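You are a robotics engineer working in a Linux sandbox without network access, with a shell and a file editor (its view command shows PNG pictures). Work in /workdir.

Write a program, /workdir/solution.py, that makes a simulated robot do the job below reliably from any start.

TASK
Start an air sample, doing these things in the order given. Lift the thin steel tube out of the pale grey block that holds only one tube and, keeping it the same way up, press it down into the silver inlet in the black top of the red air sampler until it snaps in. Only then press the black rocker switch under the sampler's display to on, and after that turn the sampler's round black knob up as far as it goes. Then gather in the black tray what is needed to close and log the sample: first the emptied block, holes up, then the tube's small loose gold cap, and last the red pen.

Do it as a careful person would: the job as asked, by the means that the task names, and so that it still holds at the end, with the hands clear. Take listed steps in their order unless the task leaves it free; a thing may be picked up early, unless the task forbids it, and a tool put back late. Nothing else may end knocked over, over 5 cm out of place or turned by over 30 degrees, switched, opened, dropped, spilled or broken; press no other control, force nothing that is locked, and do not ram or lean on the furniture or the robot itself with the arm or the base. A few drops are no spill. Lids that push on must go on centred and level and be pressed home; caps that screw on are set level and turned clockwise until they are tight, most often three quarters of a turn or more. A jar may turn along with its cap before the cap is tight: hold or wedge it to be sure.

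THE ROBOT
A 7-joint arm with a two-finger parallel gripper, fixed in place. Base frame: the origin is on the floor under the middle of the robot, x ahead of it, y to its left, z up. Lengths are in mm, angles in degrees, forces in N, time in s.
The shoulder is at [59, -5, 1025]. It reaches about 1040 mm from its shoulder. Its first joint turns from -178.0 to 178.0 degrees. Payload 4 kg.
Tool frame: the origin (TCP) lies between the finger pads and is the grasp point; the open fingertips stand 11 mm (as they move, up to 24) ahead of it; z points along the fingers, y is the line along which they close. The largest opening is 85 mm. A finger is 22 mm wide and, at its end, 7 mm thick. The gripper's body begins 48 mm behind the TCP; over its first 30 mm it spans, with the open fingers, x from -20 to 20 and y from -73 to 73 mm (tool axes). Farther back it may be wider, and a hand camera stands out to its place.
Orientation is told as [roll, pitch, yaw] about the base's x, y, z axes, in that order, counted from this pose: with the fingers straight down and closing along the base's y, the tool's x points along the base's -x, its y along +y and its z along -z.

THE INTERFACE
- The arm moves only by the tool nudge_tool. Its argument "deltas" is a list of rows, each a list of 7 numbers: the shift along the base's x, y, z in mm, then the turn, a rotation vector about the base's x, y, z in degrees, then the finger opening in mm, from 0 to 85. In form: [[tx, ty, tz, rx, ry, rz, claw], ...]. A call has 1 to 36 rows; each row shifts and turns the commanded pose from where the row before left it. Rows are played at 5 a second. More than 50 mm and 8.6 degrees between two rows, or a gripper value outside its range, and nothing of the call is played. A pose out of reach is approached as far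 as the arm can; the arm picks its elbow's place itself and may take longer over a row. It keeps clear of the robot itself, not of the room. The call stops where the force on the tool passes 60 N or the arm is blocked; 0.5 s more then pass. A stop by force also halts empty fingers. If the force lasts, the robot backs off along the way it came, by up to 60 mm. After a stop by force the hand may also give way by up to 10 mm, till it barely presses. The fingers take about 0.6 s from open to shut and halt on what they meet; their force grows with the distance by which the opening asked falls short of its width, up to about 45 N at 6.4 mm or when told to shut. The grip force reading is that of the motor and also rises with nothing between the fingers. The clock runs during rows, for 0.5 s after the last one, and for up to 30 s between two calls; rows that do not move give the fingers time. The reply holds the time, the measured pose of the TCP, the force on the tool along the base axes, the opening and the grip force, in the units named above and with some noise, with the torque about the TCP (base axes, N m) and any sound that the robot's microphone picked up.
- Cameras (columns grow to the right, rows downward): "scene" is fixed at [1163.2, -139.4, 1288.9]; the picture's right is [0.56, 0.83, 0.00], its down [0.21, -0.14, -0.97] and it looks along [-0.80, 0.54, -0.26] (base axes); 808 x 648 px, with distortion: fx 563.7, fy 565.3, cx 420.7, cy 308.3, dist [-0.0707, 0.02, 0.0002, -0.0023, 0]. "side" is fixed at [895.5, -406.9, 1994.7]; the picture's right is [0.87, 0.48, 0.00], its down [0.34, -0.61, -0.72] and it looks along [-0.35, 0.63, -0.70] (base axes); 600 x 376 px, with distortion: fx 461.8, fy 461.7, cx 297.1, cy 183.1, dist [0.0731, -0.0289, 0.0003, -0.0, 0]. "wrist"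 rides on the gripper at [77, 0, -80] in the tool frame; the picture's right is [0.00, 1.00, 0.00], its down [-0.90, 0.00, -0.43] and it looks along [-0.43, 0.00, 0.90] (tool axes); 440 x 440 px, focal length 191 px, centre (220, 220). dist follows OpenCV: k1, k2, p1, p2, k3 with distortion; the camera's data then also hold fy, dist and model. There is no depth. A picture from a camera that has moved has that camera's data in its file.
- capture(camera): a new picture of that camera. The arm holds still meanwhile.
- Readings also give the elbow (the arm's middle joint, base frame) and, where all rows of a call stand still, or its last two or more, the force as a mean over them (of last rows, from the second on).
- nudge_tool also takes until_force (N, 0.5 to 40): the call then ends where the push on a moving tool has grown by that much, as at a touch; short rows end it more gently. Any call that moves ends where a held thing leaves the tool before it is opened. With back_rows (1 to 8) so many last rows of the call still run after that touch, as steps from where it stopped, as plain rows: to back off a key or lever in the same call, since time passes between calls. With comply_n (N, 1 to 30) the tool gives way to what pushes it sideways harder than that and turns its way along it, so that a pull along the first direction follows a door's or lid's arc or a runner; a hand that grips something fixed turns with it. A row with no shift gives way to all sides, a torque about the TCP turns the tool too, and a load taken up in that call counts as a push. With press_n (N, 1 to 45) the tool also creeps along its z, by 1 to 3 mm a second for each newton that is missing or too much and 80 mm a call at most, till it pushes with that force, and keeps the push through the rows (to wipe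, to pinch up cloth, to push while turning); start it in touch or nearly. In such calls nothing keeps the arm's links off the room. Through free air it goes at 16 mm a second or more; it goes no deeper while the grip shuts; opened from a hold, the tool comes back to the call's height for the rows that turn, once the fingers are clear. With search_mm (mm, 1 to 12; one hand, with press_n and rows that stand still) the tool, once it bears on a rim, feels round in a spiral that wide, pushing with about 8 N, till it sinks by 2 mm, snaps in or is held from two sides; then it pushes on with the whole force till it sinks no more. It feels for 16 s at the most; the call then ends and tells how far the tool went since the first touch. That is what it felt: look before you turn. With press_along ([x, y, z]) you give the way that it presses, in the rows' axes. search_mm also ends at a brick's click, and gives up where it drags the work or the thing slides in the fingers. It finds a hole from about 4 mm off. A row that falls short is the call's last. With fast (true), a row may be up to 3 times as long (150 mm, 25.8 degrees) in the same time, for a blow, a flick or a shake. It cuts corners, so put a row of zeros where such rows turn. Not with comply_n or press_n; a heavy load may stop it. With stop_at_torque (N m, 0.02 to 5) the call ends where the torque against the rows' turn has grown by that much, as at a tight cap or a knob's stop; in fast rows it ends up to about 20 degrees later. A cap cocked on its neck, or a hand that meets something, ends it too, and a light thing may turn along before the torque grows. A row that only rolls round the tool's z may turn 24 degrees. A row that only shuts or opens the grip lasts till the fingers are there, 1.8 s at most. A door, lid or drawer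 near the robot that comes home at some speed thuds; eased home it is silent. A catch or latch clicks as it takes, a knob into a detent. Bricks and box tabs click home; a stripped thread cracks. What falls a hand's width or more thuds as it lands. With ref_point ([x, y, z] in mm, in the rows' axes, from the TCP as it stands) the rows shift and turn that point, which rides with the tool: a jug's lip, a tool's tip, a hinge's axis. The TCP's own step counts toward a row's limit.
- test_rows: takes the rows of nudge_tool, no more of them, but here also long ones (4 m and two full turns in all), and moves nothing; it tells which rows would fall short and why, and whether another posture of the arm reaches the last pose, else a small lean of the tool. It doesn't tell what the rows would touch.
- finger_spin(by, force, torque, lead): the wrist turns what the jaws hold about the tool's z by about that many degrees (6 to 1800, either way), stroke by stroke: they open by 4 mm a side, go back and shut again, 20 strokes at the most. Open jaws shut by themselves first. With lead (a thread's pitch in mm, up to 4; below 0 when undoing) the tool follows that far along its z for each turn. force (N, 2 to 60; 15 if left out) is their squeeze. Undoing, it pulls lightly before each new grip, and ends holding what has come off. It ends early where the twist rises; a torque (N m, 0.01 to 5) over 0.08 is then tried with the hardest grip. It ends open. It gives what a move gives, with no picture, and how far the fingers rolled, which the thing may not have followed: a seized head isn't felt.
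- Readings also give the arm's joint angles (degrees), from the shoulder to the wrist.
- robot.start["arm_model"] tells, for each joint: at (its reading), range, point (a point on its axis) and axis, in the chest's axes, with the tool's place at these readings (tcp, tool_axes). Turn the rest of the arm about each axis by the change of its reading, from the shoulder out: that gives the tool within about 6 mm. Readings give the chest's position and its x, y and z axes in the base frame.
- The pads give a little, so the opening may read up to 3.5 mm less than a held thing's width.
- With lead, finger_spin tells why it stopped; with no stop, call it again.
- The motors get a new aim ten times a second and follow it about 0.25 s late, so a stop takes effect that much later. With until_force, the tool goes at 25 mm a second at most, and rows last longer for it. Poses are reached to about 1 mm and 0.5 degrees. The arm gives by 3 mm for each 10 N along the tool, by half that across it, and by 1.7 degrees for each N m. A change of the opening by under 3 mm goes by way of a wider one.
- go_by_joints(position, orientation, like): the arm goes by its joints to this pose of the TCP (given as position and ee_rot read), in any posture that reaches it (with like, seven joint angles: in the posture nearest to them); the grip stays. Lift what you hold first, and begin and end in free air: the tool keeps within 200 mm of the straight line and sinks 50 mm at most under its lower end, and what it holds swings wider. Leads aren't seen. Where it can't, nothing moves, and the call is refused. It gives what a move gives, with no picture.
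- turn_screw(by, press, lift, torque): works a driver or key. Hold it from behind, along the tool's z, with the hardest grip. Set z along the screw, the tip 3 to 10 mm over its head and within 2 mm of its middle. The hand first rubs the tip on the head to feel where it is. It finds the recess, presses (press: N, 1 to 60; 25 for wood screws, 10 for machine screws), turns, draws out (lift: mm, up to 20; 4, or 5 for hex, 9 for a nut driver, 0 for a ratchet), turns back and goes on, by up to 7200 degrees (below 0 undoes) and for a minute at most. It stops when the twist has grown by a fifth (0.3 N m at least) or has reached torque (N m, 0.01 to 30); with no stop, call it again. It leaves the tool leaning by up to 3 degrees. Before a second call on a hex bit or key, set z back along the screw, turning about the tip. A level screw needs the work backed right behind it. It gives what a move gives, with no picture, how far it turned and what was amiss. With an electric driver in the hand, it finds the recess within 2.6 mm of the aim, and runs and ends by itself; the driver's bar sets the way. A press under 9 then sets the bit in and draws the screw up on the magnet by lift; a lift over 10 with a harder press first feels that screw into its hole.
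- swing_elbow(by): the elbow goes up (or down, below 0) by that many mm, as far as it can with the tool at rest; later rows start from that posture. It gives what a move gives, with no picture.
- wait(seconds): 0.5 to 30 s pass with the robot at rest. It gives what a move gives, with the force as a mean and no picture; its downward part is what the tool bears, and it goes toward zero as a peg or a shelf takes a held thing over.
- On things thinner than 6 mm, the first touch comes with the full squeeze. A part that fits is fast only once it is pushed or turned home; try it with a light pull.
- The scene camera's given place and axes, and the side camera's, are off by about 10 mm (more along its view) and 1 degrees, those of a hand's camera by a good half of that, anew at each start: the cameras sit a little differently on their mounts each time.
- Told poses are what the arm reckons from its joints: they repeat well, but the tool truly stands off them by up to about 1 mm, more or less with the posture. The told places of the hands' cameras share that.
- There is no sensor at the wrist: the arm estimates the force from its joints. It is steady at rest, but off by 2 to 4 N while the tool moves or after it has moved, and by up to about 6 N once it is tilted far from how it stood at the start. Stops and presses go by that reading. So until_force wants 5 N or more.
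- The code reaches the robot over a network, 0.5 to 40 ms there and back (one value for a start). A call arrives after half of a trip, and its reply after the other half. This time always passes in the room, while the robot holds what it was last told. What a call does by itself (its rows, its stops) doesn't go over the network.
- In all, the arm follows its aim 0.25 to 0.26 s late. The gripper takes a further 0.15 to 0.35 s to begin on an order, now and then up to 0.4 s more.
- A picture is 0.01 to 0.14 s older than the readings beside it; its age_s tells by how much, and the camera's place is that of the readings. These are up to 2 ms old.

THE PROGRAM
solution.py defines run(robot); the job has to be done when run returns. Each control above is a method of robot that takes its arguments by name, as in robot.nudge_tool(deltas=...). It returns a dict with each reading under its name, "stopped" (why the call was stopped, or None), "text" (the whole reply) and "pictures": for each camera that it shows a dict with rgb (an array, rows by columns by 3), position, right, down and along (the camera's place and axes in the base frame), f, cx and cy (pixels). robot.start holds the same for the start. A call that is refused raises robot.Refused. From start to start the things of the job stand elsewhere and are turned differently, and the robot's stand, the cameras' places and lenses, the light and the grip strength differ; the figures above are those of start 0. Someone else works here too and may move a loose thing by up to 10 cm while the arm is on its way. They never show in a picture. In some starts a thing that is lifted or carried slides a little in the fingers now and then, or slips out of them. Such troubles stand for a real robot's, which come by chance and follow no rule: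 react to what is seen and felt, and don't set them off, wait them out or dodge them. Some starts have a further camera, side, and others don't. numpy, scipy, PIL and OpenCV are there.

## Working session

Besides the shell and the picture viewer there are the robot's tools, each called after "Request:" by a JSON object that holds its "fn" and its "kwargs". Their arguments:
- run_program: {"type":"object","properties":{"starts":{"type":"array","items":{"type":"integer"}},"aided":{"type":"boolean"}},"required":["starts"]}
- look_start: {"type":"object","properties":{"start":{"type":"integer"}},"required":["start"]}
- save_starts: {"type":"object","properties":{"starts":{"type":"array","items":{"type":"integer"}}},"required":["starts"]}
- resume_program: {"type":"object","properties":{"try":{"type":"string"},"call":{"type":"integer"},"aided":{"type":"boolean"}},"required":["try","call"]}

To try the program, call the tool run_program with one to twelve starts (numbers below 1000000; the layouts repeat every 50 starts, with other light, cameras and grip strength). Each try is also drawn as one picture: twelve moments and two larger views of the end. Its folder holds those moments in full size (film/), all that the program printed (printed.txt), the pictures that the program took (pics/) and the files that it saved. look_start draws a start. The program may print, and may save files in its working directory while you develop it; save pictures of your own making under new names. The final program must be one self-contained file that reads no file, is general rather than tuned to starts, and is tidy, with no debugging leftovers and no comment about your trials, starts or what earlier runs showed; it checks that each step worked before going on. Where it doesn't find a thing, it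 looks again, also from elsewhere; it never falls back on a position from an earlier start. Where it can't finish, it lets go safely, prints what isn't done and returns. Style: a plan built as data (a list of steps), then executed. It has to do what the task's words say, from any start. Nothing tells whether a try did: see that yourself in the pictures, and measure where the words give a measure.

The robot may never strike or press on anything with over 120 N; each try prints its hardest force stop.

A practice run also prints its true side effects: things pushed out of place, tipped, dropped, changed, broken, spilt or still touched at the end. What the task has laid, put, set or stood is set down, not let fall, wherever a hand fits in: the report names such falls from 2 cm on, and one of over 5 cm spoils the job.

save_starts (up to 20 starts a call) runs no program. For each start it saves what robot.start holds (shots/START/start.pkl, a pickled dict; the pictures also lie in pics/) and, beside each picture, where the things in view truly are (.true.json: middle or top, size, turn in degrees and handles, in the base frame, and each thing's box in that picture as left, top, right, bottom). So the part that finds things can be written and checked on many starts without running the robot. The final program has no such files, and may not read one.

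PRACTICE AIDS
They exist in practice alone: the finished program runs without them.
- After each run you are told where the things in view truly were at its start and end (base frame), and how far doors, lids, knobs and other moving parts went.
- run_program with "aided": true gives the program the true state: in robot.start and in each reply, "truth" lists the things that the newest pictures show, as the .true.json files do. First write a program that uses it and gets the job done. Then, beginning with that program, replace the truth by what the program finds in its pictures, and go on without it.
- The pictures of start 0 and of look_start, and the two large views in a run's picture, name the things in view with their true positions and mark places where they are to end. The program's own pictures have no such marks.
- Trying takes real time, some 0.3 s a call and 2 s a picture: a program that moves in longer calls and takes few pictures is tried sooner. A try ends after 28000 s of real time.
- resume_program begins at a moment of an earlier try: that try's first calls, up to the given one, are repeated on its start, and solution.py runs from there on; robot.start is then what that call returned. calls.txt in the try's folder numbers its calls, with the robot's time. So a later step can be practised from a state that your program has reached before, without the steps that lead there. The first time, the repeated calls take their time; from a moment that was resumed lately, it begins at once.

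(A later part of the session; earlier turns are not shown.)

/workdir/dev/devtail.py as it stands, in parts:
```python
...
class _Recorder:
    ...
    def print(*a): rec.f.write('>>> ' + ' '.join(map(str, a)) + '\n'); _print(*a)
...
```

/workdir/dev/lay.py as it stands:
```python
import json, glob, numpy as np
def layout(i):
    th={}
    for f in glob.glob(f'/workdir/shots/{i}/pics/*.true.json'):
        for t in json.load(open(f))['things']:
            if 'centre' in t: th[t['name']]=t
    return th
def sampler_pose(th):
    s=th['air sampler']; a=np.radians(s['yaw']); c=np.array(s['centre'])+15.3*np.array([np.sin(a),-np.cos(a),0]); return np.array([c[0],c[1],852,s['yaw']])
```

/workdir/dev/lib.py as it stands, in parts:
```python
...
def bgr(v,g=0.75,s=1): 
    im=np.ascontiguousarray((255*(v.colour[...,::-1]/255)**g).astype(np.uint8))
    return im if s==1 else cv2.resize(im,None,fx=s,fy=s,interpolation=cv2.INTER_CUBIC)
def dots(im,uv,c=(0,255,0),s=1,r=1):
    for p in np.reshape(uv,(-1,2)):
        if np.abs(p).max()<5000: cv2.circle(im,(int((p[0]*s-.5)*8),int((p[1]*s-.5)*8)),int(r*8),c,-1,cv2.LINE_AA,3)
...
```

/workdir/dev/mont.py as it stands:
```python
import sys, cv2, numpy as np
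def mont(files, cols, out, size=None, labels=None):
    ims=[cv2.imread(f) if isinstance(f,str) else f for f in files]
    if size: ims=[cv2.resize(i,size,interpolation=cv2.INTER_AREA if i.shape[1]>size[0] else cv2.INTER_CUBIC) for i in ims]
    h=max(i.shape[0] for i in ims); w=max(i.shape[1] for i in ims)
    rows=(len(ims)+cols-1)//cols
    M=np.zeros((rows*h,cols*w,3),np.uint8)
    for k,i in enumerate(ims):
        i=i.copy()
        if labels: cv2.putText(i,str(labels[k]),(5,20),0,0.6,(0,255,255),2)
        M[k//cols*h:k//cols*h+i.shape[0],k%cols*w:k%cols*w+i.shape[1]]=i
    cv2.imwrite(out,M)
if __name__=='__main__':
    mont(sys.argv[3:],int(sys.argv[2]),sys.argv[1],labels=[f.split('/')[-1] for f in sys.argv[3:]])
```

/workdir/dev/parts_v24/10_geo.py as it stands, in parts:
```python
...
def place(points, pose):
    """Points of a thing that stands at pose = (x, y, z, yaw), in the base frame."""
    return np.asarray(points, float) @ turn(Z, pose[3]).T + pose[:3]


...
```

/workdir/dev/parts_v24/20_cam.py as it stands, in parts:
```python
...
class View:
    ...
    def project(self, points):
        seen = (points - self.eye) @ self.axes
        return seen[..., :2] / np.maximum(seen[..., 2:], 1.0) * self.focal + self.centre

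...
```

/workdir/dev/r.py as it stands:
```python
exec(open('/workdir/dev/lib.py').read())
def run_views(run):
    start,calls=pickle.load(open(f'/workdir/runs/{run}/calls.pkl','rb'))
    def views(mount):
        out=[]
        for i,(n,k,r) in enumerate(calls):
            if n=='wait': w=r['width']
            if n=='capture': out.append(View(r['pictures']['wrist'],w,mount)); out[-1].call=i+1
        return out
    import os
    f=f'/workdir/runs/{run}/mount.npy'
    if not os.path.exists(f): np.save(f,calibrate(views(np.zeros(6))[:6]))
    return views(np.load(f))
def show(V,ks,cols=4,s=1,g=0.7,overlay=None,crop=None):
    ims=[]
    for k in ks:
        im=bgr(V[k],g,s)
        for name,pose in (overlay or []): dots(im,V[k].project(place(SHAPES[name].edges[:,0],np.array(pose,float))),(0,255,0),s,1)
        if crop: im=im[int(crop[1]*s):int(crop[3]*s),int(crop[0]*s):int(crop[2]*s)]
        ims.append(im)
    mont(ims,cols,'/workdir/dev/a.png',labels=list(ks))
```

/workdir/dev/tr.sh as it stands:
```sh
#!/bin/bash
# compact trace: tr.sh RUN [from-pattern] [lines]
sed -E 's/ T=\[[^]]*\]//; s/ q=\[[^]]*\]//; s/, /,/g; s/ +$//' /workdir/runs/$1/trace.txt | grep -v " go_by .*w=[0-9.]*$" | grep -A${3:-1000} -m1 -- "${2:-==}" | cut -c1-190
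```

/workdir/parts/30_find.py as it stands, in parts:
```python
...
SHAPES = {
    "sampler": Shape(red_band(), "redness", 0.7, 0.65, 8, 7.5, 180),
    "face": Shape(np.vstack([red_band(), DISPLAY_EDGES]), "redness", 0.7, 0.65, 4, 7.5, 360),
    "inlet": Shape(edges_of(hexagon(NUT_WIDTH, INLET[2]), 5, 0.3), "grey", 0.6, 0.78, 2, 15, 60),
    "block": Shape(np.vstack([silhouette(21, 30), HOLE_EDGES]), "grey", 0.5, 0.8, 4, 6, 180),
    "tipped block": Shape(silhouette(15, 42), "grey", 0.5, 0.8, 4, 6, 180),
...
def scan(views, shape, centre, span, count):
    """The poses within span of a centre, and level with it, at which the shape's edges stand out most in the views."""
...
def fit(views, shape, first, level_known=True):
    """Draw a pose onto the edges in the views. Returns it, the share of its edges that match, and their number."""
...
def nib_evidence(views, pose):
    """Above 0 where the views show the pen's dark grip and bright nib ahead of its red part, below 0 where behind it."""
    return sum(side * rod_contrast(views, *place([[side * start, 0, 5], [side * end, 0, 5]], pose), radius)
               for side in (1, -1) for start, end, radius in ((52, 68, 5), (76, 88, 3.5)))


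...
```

```bash
cd /workdir; dev/tr.sh 028_start24 "== put the pen" 90; cat dev/lib.py
```

```text
== put the pen in the tray
260 nudge 12 t=463.1 p=[325.4,430.1,983.2] F=[-0.1,1.2,1.3] w=26.1
261 nudge 2 t=464.4 p=[325.1,430.2,983.2] F=[-0.3,1.1,1.3] w=32.1
-- gather_way ('pen',Grip(side=180,tilt=0,lean=0,skew=0,spot=-8,opening=32),(15,0,90),0,0)
263 picture 38
264 nudge 22 t=470.4 p=[322.8,430.6,877.4] F=[0.0,-0.1,2.2] w=32.1
266 picture 39
267 nudge 2 t=473.1 p=[322.9,430.8,878.1] F=[0.1,-0.1,1.2] w=12.0
268 nudge 8 t=475.2 p=[323.1,430.2,949.5] F=[-0.4,-0.3,-0.9] w=12.0
269 nudge 14 t=478.5 p=[535.8,266.6,950.5] F=[-1.0,1.3,1.7] w=12.0
270 nudge 2 t=479.8 p=[535.7,266.7,950.4] F=[-1.4,0.9,1.9] w=32.1
271 nudge 2 t=481.4 p=[535.7,266.7,950.5] F=[-1.5,1.2,1.9] w=0.0
>>> put the pen in the tray: DROPPED ON PURPOSE
272 nudge 2 t=482.3 p=[535.7,266.7,950.5] F=[-1.3,0.9,1.8] w=0.0
273 nudge 2 t=483.6 p=[535.7,266.7,950.5] F=[-1.8,0.9,1.5] w=14.1
278 picture 40
283 picture 41
286 nudge 2 t=509.5 p=[509.9,274.5,983.2] F=[-1.9,-1.0,-0.3] w=32.1
-- gather_way ('pen',Grip(side=180,tilt=0,lean=0,skew=0,spot=-8,opening=32),(15,0,90),0,0)
288 picture 42
>>> put the pen in the tray: the pen is not where it was
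292 picture 43
307 picture 44
313 nudge 2 t=562.4 p=[511.2,274.8,983.8] F=[-2.4,-0.6,0.3] w=32.1
-- gather_way ('pen',Grip(side=180,tilt=0,lean=0,skew=0,spot=-8,opening=32),(15,0,90),0,0)
315 picture 45
>>> put the pen in the tray: the pen is not where it was
319 picture 46
334 picture 47
341 nudge 2 t=617.8 p=[511.5,274.5,983.1] F=[-0.1,-1.2,1.0] w=32.1
-- gather_way ('pen',Grip(side=180,tilt=0,lean=0,skew=0,spot=-8,opening=32),(15,0,90),0,0)
343 picture 48
>>> put the pen in the tray: the pen is not where it was
347 picture 49
362 picture 50
370 nudge 2 t=674.7 p=[511.3,274.1,983.3] F=[-1.4,0.7,2.2] w=32.1
-- gather_way ('pen',Grip(side=180,tilt=0,lean=0,skew=0,spot=-8,opening=32),(15,0,90),0,0)
372 picture 51
>>> put the pen in the tray: the pen is not where it was
376 picture 52
393 picture 53
399 nudge 2 t=733.0 p=[510.4,274.7,983.4] F=[-1.8,1.2,-0.5] w=32.1
-- gather_way ('pen',Grip(side=180,tilt=0,lean=0,skew=0,spot=-8,opening=32),(15,0,90),0,0)
401 picture 54
>>> put the pen in the tray: the pen is not where it was
405 picture 55
420 picture 56
427 nudge 2 t=790.1 p=[511.3,274.5,983.6] F=[-0.8,-1.4,0.3] w=32.1
-- gather_way ('pen',Grip(side=180,tilt=0,lean=0,skew=0,spot=-8,opening=32),(15,0,90),0,0)
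429 picture 57
>>> put the pen in the tray: the pen is not where it was
433 picture 58
448 picture 59
454 nudge 2 t=843.2 p=[510.6,274.2,983.7] F=[1.1,1.7,0.2] w=32.1
-- gather_way ('pen',Grip(side=180,tilt=0,lean=0,skew=0,spot=-8,opening=32),(15,0,90),0,0)
456 picture 60
>>> put the pen in the tray: the pen is not where it was
   sampler=[393.2,732.3,853.0,46.5] tray=[636.5,180.3,852.0,36.9] block=[589.0,146.3,856.0,307.3] cap=[670.7,206.3,856.0,329.4] pen=[502.9,275.9,852.0,170.4]
>>> Not done: put the pen in the tray; take the hand clear
import glob, pickle, sys, time
for f in sorted(glob.glob('/workdir/parts/[0-9]*.py')): exec(compile(open(f).read(),f,'exec'))
sys.path.insert(0,'/workdir/dev')
from mont import mont
import lay
np.set_printoptions(precision=2,suppress=True,linewidth=170)
def load(run): return pickle.load(open('/workdir/runs/'+run+'/log.pkl','rb'))
def views_of(run,mount=np.zeros(6)):
    return {t:View(r['pictures'][c],r['arm']['width'],mount) for t,c,r in load(run) if c=='wrist'}
def tri(obs):
    A=np.zeros((3,3)); b=np.zeros(3)
    for v,uv in obs:
        d=v.rays(np.array(uv,float)); Q=np.eye(3)-np.outer(d,d); A+=Q; b+=Q@v.eye
    P=np.linalg.solve(A,b); return P,[np.round(v.project(P)-uv,1) for v,uv in obs]
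def bgr(v,g=0.75,s=1): 
    im=np.ascontiguousarray((255*(v.colour[...,::-1]/255)**g).astype(np.uint8))
    return im if s==1 else cv2.resize(im,None,fx=s,fy=s,interpolation=cv2.INTER_CUBIC)
def dots(im,uv,c=(0,255,0),s=1,r=1):
    for p in np.reshape(uv,(-1,2)):
        if np.abs(p).max()<5000: cv2.circle(im,(int((p[0]*s-.5)*8),int((p[1]*s-.5)*8)),int(r*8),c,-1,cv2.LINE_AA,3)
S7=[1,3,4,8,10,12,18,22,25,32,34,38]
```

```bash
cd /workdir; dev/tr.sh 028_start30 "== press the tube" 110
```

```text
== press the tube into the inlet
34 picture 6
41 picture 7
52 nudge 2 t=88.2 p=[440.3,447.9,953.9] F=[-1.0,0.0,2.8] w=40.0
-- tube_way (70,0,0,0.5,0)
54 picture 8
55 nudge 21 t=94.1 p=[505.3,523.9,924.6] F=[-0.2,-0.3,2.7] w=40.0
57 picture 9
58 nudge 2 t=96.7 p=[506.2,524.0,924.8] F=[0.7,0.2,2.0] w=6.0
59 nudge 5 t=98.2 p=[505.7,523.4,970.2] F=[-0.6,-0.9,0.5] w=6.0
60 nudge 2 t=99.1 p=[505.3,524.3,994.5] F=[-0.1,0.6,-0.4] w=6.0
61 nudge 2 t=100.6 p=[505.2,524.3,994.9] F=[-0.5,0.5,0.3] w=26.0
62 nudge 2 t=101.9 p=[505.2,524.3,994.9] F=[-0.2,0.5,0.4] w=0.0
>>> press the tube into the inlet: DROPPED ON PURPOSE
63 nudge 2 t=102.8 p=[505.2,524.3,994.9] F=[-0.1,0.4,0.2] w=0.0
64 nudge 2 t=104.2 p=[505.2,524.3,994.9] F=[-0.4,0.6,-0.1] w=14.0
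66 nudge 7 t=106.3 p=[495.0,436.6,1041.1] F=[0.7,1.0,2.0] w=14.0
68 picture 10
75 picture 11
82 picture 12
89 picture 13
97 nudge 2 t=160.3 p=[440.9,448.3,954.6] F=[-1.1,-0.1,1.8] w=40.0
-- tube_way (70,0,0,0.5,0)
99 picture 14
100 nudge 21 t=166.2 p=[506.4,523.8,925.0] F=[-2.2,-0.1,2.7] w=40.0
102 picture 15
103 nudge 2 t=168.8 p=[506.7,523.8,925.7] F=[-2.1,0.5,2.0] w=6.0
104 nudge 5 t=170.3 p=[506.8,523.2,969.9] F=[-1.1,0.0,0.5] w=6.0
105 nudge 22 t=176.1 p=[667.3,150.7,1298.9] F=[1.0,-1.9,0.8] w=6.0
107 picture 16
108 nudge 2 t=178.1 p=[667.1,150.1,1288.7] F=[-1.5,-3.5,1.0] w=6.0
109 nudge 27 t=182.9 p=[667.0,150.8,1265.2] F=[-1.4,-3.2,3.1] w=6.0  stopped in row 22: the force on the tool changed by as much as was asked; the commanded pose now lies on the r
110 nudge 2 t=183.8 p=[662.9,149.0,1277.4] F=[-0.3,-0.5,0.4] w=6.0
111 nudge 19 t=186.8 p=[663.1,150.0,1265.5] F=[0.5,-2.3,2.8] w=6.0  stopped in row 13: the force on the tool changed by as much as was asked; the commanded pose now lies on the r
112 nudge 2 t=187.8 p=[670.9,151.3,1276.7] F=[-1.0,-1.7,1.8] w=6.0
113 nudge 19 t=190.9 p=[669.9,151.9,1265.2] F=[0.4,-1.0,3.0] w=6.0  stopped in row 13: the force on the tool changed by as much as was asked; the commanded pose now lies on the r
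114 nudge 2 t=191.8 p=[670.2,146.4,1277.8] F=[-0.7,-1.5,0.8] w=6.0
115 nudge 19 t=194.9 p=[669.3,148.3,1265.5] F=[-1.5,-0.1,3.8] w=6.0  stopped in row 13: the force on the tool changed by as much as was asked; the commanded pose now lies on the r
116 nudge 2 t=196.6 p=[668.7,153.8,1277.3] F=[-0.7,-0.3,2.0] w=6.0
117 nudge 19 t=199.7 p=[668.2,153.6,1265.5] F=[-2.0,-2.0,3.8] w=6.0  stopped in row 13: the force on the tool changed by as much as was asked; the commanded pose now lies on the r
118 nudge 2 t=200.6 p=[666.2,147.5,1277.4] F=[-1.4,-0.2,0.7] w=6.0
119 nudge 19 t=203.9 p=[666.0,147.4,1265.3] F=[-0.9,-0.4,2.0] w=6.0  stopped in row 14: the force on the tool changed by as much as was asked; the commanded pose now lies on the r
120 nudge 2 t=204.8 p=[664.4,153.7,1277.3] F=[-1.1,-0.9,-0.1] w=6.0
121 nudge 19 t=208.1 p=[663.9,153.7,1265.6] F=[-3.0,-0.9,2.7] w=6.0  stopped in row 14: the force on the tool changed by as much as was asked; the commanded pose now lies on the r
122 nudge 2 t=209.0 p=[673.4,152.9,1277.5] F=[-1.2,-1.1,2.7] w=6.0
123 nudge 19 t=212.3 p=[673.1,152.8,1265.2] F=[-1.3,-1.4,3.9] w=6.0  stopped in row 14: the force on the tool changed by as much as was asked; the commanded pose now lies on the r
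124 nudge 2 t=213.3 p=[660.6,149.4,1276.3] F=[-1.5,-1.6,1.1] w=6.0
125 nudge 19 t=216.5 p=[660.4,149.2,1265.5] F=[-1.6,-0.8,3.0] w=6.0  stopped in row 13: the force on the tool changed by as much as was asked; the commanded pose now lies on the r
126 nudge 2 t=218.1 p=[677.1,153.4,1277.8] F=[-0.5,-1.7,0.5] w=6.0
127 nudge 19 t=221.4 p=[676.3,153.6,1264.5] F=[-0.8,-1.9,3.7] w=6.0  stopped in row 14: the force on the tool changed by as much as was asked; the commanded pose now lies on the r
128 nudge 2 t=222.4 p=[656.8,148.1,1275.7] F=[-0.1,-0.1,2.2] w=6.0
129 nudge 18 t=225.3 p=[656.6,148.6,1265.5] F=[-1.6,-1.6,3.8] w=6.0  stopped in row 12: the force on the tool changed by as much as was asked; the commanded pose now lies on the r
>>> press the tube into the inlet: the tube did not snap in
130 nudge 2 t=226.2 p=[656.6,148.6,1265.7] F=[-1.5,-1.4,3.1] w=6.0
131 nudge 29 t=252.6 p=[505.5,523.1,958.0] F=[0.2,0.9,3.3] w=6.0
132 nudge 23 t=254.7 p=[505.8,523.3,948.1] F=[0.7,0.7,3.8] w=6.0  stopped in row 8: the force on the tool changed by as much as was asked; the commanded pose now lies on the ro
133 nudge 2 t=256.0 p=[505.8,523.3,948.1] F=[0.7,0.6,2.8] w=20.0
134 nudge 6 t=258.4 p=[463.9,473.0,971.6] F=[0.4,0.7,2.5] w=20.0
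147 picture 17
152 picture 18
157 picture 19
162 picture 20
166 picture 21
168 nudge 9 t=320.6 p=[365.2,525.1,993.1] F=[0.2,-1.4,-0.4] w=20.0
170 picture 22
174 picture 23
183 picture 24
192 picture 25
198 picture 26
204 picture 27
217 picture 28
219 nudge 9 t=417.0 p=[388.4,-29.4,1280.0] F=[-0.7,-1.7,0.8] w=20.0
221 picture 29
223 nudge 7 t=420.2 p=[330.5,189.2,1279.7] F=[0.6,-1.4,0.8] w=20.0
225 picture 30
229 picture 31
237 picture 32
239 nudge 8 t=438.7 p=[382.2,270.1,1280.4] F=[-1.5,0.9,1.5] w=20.0
241 picture 33
243 nudge 8 t=442.6 p=[478.5,36.4,1280.1] F=[-2.0,0.1,1.9] w=20.0
245 picture 34
250 picture 35
260 picture 36
264 go_by_joints REFUSED it found no way there; nothing moved
269 nudge 2 t=490.5 p=[439.3,444.7,977.8] F=[-0.6,0.5,2.1] w=40.0
-- tube_way (70,0,0,0.75,0)
271 picture 37
272 nudge 21 t=496.4 p=[501.7,518.0,948.8] F=[-1.5,-0.1,3.3] w=40.0
274 picture 38
275 nudge 2 t=498.7 p=[501.8,517.9,948.7] F=[-1.0,0.8,3.6] w=0.0
>>> press the tube into the inlet: the fingers halted at 0 mm,not at 6
286 picture 39
291 picture 40
295 picture 41
297 nudge 9 t=536.6 p=[364.3,524.2,1022.6] F=[-1.4,-1.8,0.6] w=0.0
299 picture 42
303 picture 43
309 picture 44
316 picture 45
324 picture 46
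332 picture 47
341 picture 48
343 nudge 9 t=620.6 p=[388.4,-29.2,1280.4] F=[1.0,-0.8,1.0] w=0.0
345 picture 49
347 nudge 7 t=623.7 p=[330.2,188.9,1280.0] F=[-0.5,-2.1,1.5] w=0.0
349 picture 50
353 picture 51
361 picture 52
363 nudge 8 t=643.2 p=[381.8,269.5,1280.9] F=[-1.6,0.3,1.5] w=0.0
365 picture 53
367 nudge 8 t=646.4 p=[478.3,36.3,1280.6] F=[-2.2,-1.0,0.6] w=0.0
```

```bash
cd /workdir; cat > dev/t31.py <<'E'
exec(open('/workdir/dev/r.py').read())
V=run_views('028_start24')
last=np.array([502.9,275.9,852.0,170.4]); tray=np.array([636.5,180.3,852.0,36.9])
for k in (42,45,48):
    sh=SHAPES['pen']
    for first in scan([V[k]],sh,last,12,1):
        p,s,m=fit([V[k]],sh,first); print(k,first,p,s,m,nib_evidence([V[k]],p))
V2=run_views('028_start30')
ims=[]
for v,ov in ((V[42],last),(V[43],last),(V2[14],None),(V2[15],None),(V2[16],None),(V2[37],None),(V2[38],None),(V2[17],None)):
    im=bgr(v,0.7,1)
    if ov is not None: dots(im,v.project(place(SHAPES['pen'].edges[:,0],ov)),(0,255,0),1,1)
    ims.append(im)
mont(ims,4,'/workdir/dev/a.png',labels=['24:42','24:43',14,15,16,37,38,17])
E
python dev/t31.py
```

```text
42 [499.9 278.9 852.  168. ] [500.54 276.41 852.   169.66] 0.7727272727272727 17 0.7261927
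45 [499.9 278.9 852.  168. ] [500.82 276.4  852.   169.7 ] 0.7727272727272727 17 0.7776542
48 [499.9 278.9 852.  168. ] [500.98 276.18 852.   169.77] 0.7727272727272727 17 0.8859658
```

View /workdir/dev/a.png

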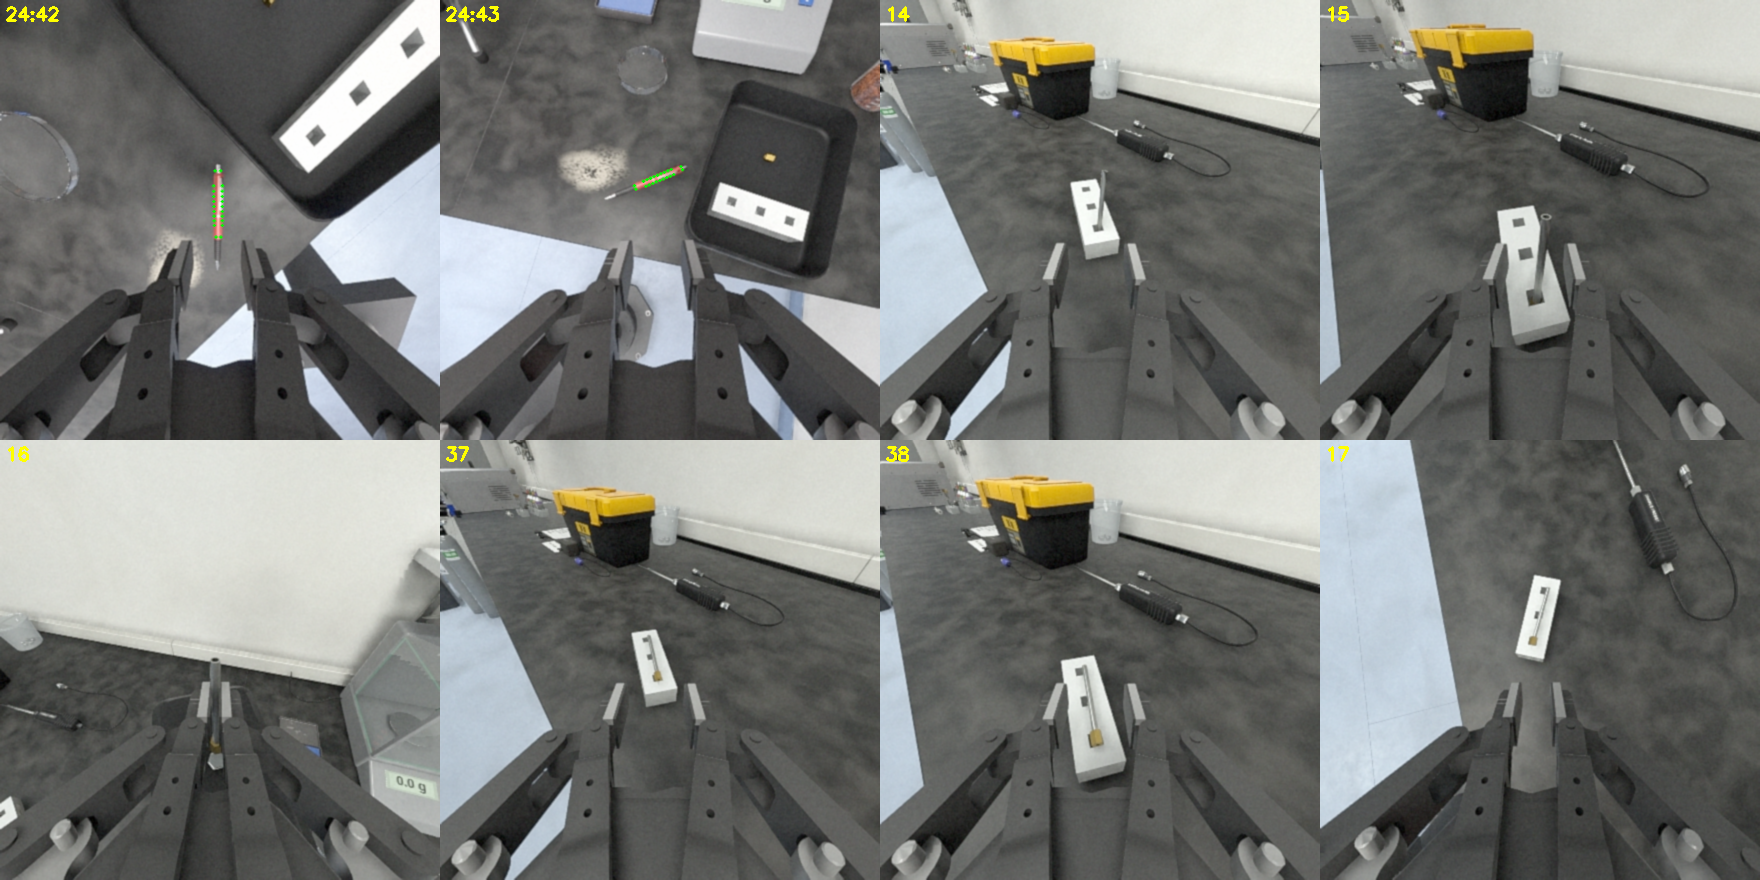

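```bash
cd /workdir; dev/tr.sh 028_start9 "== put the cap" 200 | grep -v "nudge" | tr '\n' ';' | cut -c1-2500; echo; dev/tr.sh 028_start9 "== put the cap" 14; dev/tr.sh 028_start33 "== put the cap" 200 | grep -v "nudge" | tr '\n' ';' | cut -c1-1500
```

```text
== put the cap in the tray;-- gather_way ('cap',Grip(side=60,tilt=0,lean=0,skew=0,spot=0,opening=36),(90,0,0),300,0);240 picture 35;>>> put the cap in the tray: DROPPED ON PURPOSE;252 picture 36;256 picture 37;260 picture 38;270 picture 39;281 picture 40;285 picture 41;292 picture 42;299 picture 43;303 picture 44;307 picture 45;311 picture 46;315 picture 47;319 picture 48;323 picture 49;327 picture 50;>>> put the cap in the tray: not found: cap;331 picture 51;335 picture 52;339 picture 53;352 picture 54;362 picture 55;366 picture 56;373 picture 57;377 picture 58;381 picture 59;385 picture 60;389 picture 61;393 picture 62;397 picture 63;401 picture 64;405 picture 65;>>> put the cap in the tray: not found: cap;409 picture 66;413 picture 67;418 picture 68;427 picture 69;437 picture 70;441 picture 71;450 picture 72;456 picture 73;460 picture 74;464 picture 75;468 picture 76;472 picture 77;476 picture 78;480 picture 79;484 picture 80;>>> put the cap in the tray: not found: cap;488 picture 81;492 picture 82;-- gather_way ('cap',Grip(side=0,tilt=36,lean=0,skew=0,spot=0,opening=36),(-90,0,30),180,0);501 picture 83;511 picture 84;... tray cap 1.0 18;   sampler=[339.6,571.1,853.1,279.3] tray=[454.3,173.3,852.0,154.0] pen=[208.8,360.4,852.0,250.1] block=[441.4,144.7,856.0,334.0] cap=[538.4,133.3,856.0,391.7];== put the pen in the tray;-- gather_way ('pen',Grip(side=180,tilt=0,lean=0,skew=0,spot=14,opening=32),(0,-38,0),0,0);516 picture 85;519 picture 86;>>> put the pen in the tray: DROPPED ON PURPOSE;530 picture 87;534 picture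 88;-- gather_way ('pen',Grip(side=180,tilt=0,lean=0,skew=0,spot=14,opening=32),(0,-38,0),0,0);545 picture 89;548 picture 90;557 picture 91;... tray pen 0.93 26;   sampler=[339.6,571.1,853.1,279.3] tray=[454.3,173.3,852.0,154.0] block=[441.4,144.7,856.0,334.0] cap=[538.4,133.3,856.0,391.7] pen=[489.9,197.6,856.0,153.9];== take the hand clear;   sampler=[339.6,571.1,853.1,279.3] tray=[454.3,173.3,852.0,154.0] block=[441.4,144.7,856.0,334.0] cap=[538.4,133.3,856.0,391.7] pen=[489.9,197.6,856.0,153.9];>>> The job is done.;

== put the cap in the tray
237 nudge 12 t=446.6 p=[191.4,446.0,984.3] F=[-0.2,0.0,0.1] w=55.7
238 nudge 2 t=448.1 p=[191.5,446.0,984.3] F=[-0.9,-0.1,0.4] w=36.8
-- gather_way ('cap',Grip(side=60,tilt=0,lean=0,skew=0,spot=0,opening=36),(90,0,0),300,0)
240 picture 35
241 nudge 22 t=454.4 p=[191.4,446.6,878.1] F=[0.1,0.7,1.7] w=36.8
242 nudge 2 t=455.7 p=[191.8,446.4,878.8] F=[-1.1,0.2,0.2] w=13.1
243 nudge 8 t=457.9 p=[191.6,446.1,950.4] F=[-0.9,-0.2,-0.2] w=13.1
244 nudge 11 t=460.6 p=[294.6,315.1,952.3] F=[-0.7,0.8,0.1] w=13.1
245 nudge 2 t=461.9 p=[294.5,314.9,952.0] F=[0.7,1.3,-0.8] w=33.3
246 nudge 2 t=463.5 p=[294.5,314.9,952.0] F=[0.9,0.8,-0.8] w=0.0
>>> put the cap in the tray: DROPPED ON PURPOSE
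247 nudge 2 t=464.4 p=[294.5,314.9,952.0] F=[1.1,1.0,-0.8] w=0.0
248 nudge 2 t=465.8 p=[294.5,314.9,952.0] F=[0.8,1.1,-0.6] w=14.1
250 nudge 9 t=468.4 p=[267.9,185.9,1039.6] F=[0.0,1.2,0.2] w=14.1
== put the cap in the tray;-- gather_way ('cap',Grip(side=60,tilt=0,lean=0,skew=0,spot=0,opening=36),(-90,0,30),180,0);443 picture 63;>>> put the cap in the tray: the way is no longer open;-- gather_way ('cap',Grip(side=120,tilt=0,lean=0,skew=0,spot=0,opening=36),(-90,0,30),120,0);448 picture 64;>>> put the cap in the tray: DROPPED ON PURPOSE;460 picture 65;465 picture 66;-- gather_way ('cap',Grip(side=0,tilt=0,lean=0,skew=0,spot=0,opening=36),(-90,0,30),240,0);470 picture 67;480 picture 68;... tray cap 0.92 22;   tray=[478.9,166.1,852.0,122.5] pen=[282.0,367.6,852.0,161.8] sampler=[399.0,604.8,852.0,78.6] block=[448.1,213.4,856.0,212.0] cap=[526.7,88.7,856.0,392.1];== put the pen in the tray;-- gather_way ('pen',Grip(side=180,tilt=0,lean=0,skew=0,spot=14,opening=32),(-15,0,90),0,0);485 picture 69;>>> put the pen in the tray: the pen is not where it was;489 picture 70;493 picture 71;-- gather_way ('pen',Grip(side=180,tilt=0,lean=0,skew=0,spot=14,opening=32),(-15,0,90),0,0);498 picture 72;501 picture 73;>>> put the pen in the tray: DROPPED ON PURPOSE;512 picture 74;517 picture 75;-- gather_way ('pen',Grip(side=180,tilt=18,lean=0,skew=0,spot=14,opening=32),(-15,0,90),0,0);522 picture 76;525 picture 77;534 picture 78;... tray pen 0.93 25;   tray=[478.9,166.1,852.0,122.5] sampler=[399.0,604.8,852.0,78.6] block=[448.1,213.4,856.0,212.0] cap=[526.7,88.7,856.0,392.1] pen=[506.1,163.5,856.0,213.1];== take the hand clear;   tray=[478.9,166.1,852.0,122.5] sampler=[399.0,604.8,852.0,78.
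```

```bash
cd /workdir; cat > dev/t32.py <<'E'
exec(open('/workdir/dev/r.py').read())
V=run_views('028_start9')
V2=run_views('028_start33')
ims=[bgr(V[k],0.7,1) for k in (36,37,38,39,81,82,83)]+[bgr(V2[78],0.7,1)]
mont(ims,4,'/workdir/dev/a.png',labels=[36,37,38,39,81,82,83,'33:78'])
E
python dev/t32.py; dev/tr.sh 028_start9 "picture 82" 12
```

```text
492 picture 82
499 nudge 2 t=782.7 p=[126.4,305.3,965.8] F=[-2.5,-0.9,0.0] w=36.0
-- gather_way ('cap',Grip(side=0,tilt=36,lean=0,skew=0,spot=0,opening=36),(-90,0,30),180,0)
501 picture 83
502 nudge 22 t=788.7 p=[183.5,281.1,879.7] F=[-2.5,-0.4,0.7] w=36.0
503 nudge 2 t=790.1 p=[183.9,282.2,879.9] F=[-2.8,-0.4,0.6] w=11.5
504 nudge 8 t=792.2 p=[183.5,281.2,951.9] F=[-1.0,-0.3,-0.9] w=11.5
505 nudge 13 t=795.5 p=[524.4,131.9,954.3] F=[-2.1,0.9,0.8] w=11.5
506 nudge 10 t=798.0 p=[524.6,131.9,907.9] F=[-1.4,-0.2,1.5] w=11.5
507 nudge 18 t=801.1 p=[524.6,132.0,883.9] F=[-2.0,0.3,2.1] w=11.5  stopped in row 13: the force on the tool changed by as much as was asked; the commanded pose now lies on the r
508 nudge 2 t=802.5 p=[524.6,132.0,883.9] F=[-1.6,-0.7,1.1] w=25.6
509 nudge 8 t=804.6 p=[460.5,129.3,973.5] F=[-1.4,-0.2,0.3] w=25.6
511 picture 84
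```

View /workdir/dev/a.png

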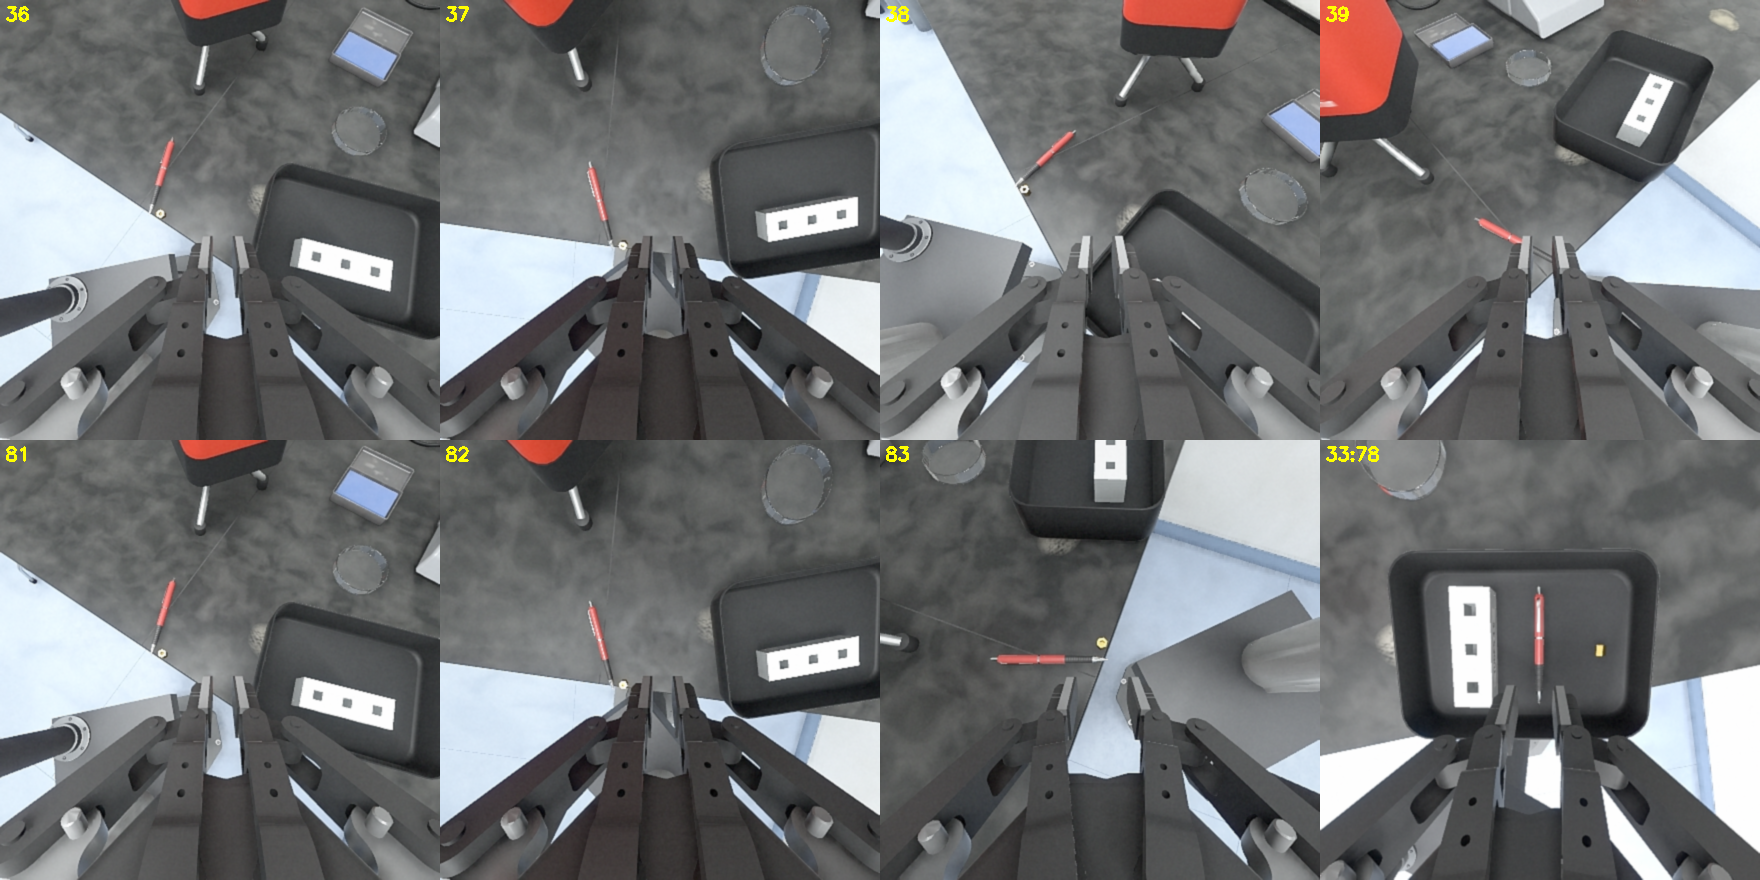

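```bash
cd /workdir; cat > dev/t32.py <<'E'
exec(open('/workdir/dev/r.py').read())
V=run_views('028_start9')
near=np.array([294.5,314.9,852,0])
for ks in ([36,37],[36,37,38],[37,38,39],[38,39,40],[39,40,41],[42,43,44,45,46,47],list(range(42,51)),[51,52],[81,82]):
  for name in ('cap','glaring cap'):
    vs=[V[k] for k in ks]; sh=SHAPES[name]; out=[]
    for first in scan(vs,sh,near,160,4):
        p,s,m=fit(vs,sh,first); out.append(f'{p[:3].round()} {s:.2f} {m}')
    print(ks,name,out)
E
python dev/t32.py
```

```text
[36, 37] cap ['[188. 273. 852.] 0.42 10', '[299. 167. 852.] 0.25 3', '[277. 184. 852.] 0.25 3', '[197. 205. 852.] 0.25 4']
[36, 37] glaring cap ['[191. 274. 852.] 1.00 24', '[298. 155. 852.] 0.80 4', '[287. 166. 852.] 0.50 4', '[391. 186. 852.] 0.54 13']
[36, 37, 38] cap ['[195. 272. 852.] 0.36 13', '[189. 278. 852.] 0.42 15', '[299. 167. 852.] 0.25 3', '[277. 184. 852.] 0.20 3']
[36, 37, 38] glaring cap ['[191. 275. 852.] 1.00 36', '[298. 155. 852.] 0.80 4', '[287. 166. 852.] 0.50 4', '[391. 186. 852.] 0.54 13']
[37, 38, 39] cap ['[195. 271. 852.] 0.27 7', '[188. 278. 852.] 0.25 6', '[272. 189. 852.] 0.11 2', '[262. 200. 852.] 0.17 4']
[37, 38, 39] glaring cap ['[191. 275. 852.] 1.00 24', '[389. 187. 852.] 0.50 12', '[222. 390. 852.] 0.53 19', '[199. 327. 852.] 0.67 16']
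[38, 39, 40] cap ['[195. 270. 852.] 0.43 6', '[293. 168. 852.] 0.33 4', '[282. 179. 852.] 0.33 4', '[189. 277. 852.] 0.33 4']
[38, 39, 40] glaring cap ['[191. 275. 852.] 1.00 12', '[199. 327. 852.] 0.83 10', '[202. 335. 852.] 0.62 8', '[180. 287. 852.] 0.92 11']
[39, 40, 41] cap ['[146. 315. 852.] 0.43 3', '[282. 178. 852.] 0.27 4', '[250. 207. 852.] 0.25 3', '[255. 205. 852.] 0.33 4']
[39, 40, 41] glaring cap ['[223. 390. 852.] 0.56 19', '[210. 364. 852.] 0.62 15', '[207. 351. 852.] 0.58 14', '[195. 326. 852.] 0.83 10']
[42, 43, 44, 45, 46, 47] cap ['[187. 276. 852.] 0.73 8', '[151. 271. 852.] 0.17 2', '[170. 254. 852.] 0.17 2', '[166. 298. 852.] 0.17 2']
[42, 43, 44, 45, 46, 47] glaring cap ['[190. 275. 852.] 1.00 6', '[168. 256. 852.] 1.00 12', '[404. 180. 852.] 0.50 6', '[392. 187. 852.] 0.67 8']
[42, 43, 44, 45, 46, 47, 48, 49, 50] cap ['[187. 276. 852.] 0.73 8', '[151. 271. 852.] 0.17 2', '[170. 254. 852.] 0.17 2', '[166. 298. 852.] 0.17 2']
[42, 43, 44, 45, 46, 47, 48, 49, 50] glaring cap ['[190. 275. 852.] 1.00 6', '[168. 256. 852.] 1.00 12', '[404. 180. 852.] 0.38 6', '[450. 158. 852.] 0.44 8']
[51, 52] cap ['[192. 271. 852.] 0.33 8', '[295. 171. 852.] 0.33 4', '[275. 186. 852.] 0.30 3', '[251. 155. 852.] 0.20 1']
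[51, 52] glaring cap ['[191. 275. 852.] 1.00 24', '[299. 154. 852.] 0.57 4', '[282. 170. 852.] 0.50 4', '[391. 186. 852.] 0.58 14']
[81, 82] cap ['[192. 276. 852.] 0.83 20', '[295. 171. 852.] 0.33 4', '[275. 186. 852.] 0.36 4', '[250. 156. 852.] 0.29 2']
[81, 82] glaring cap ['[191. 275. 852.] 1.00 24', '[298. 154. 852.] 0.57 4', '[282. 170. 852.] 0.50 4', '[391. 186. 852.] 0.58 14']
```

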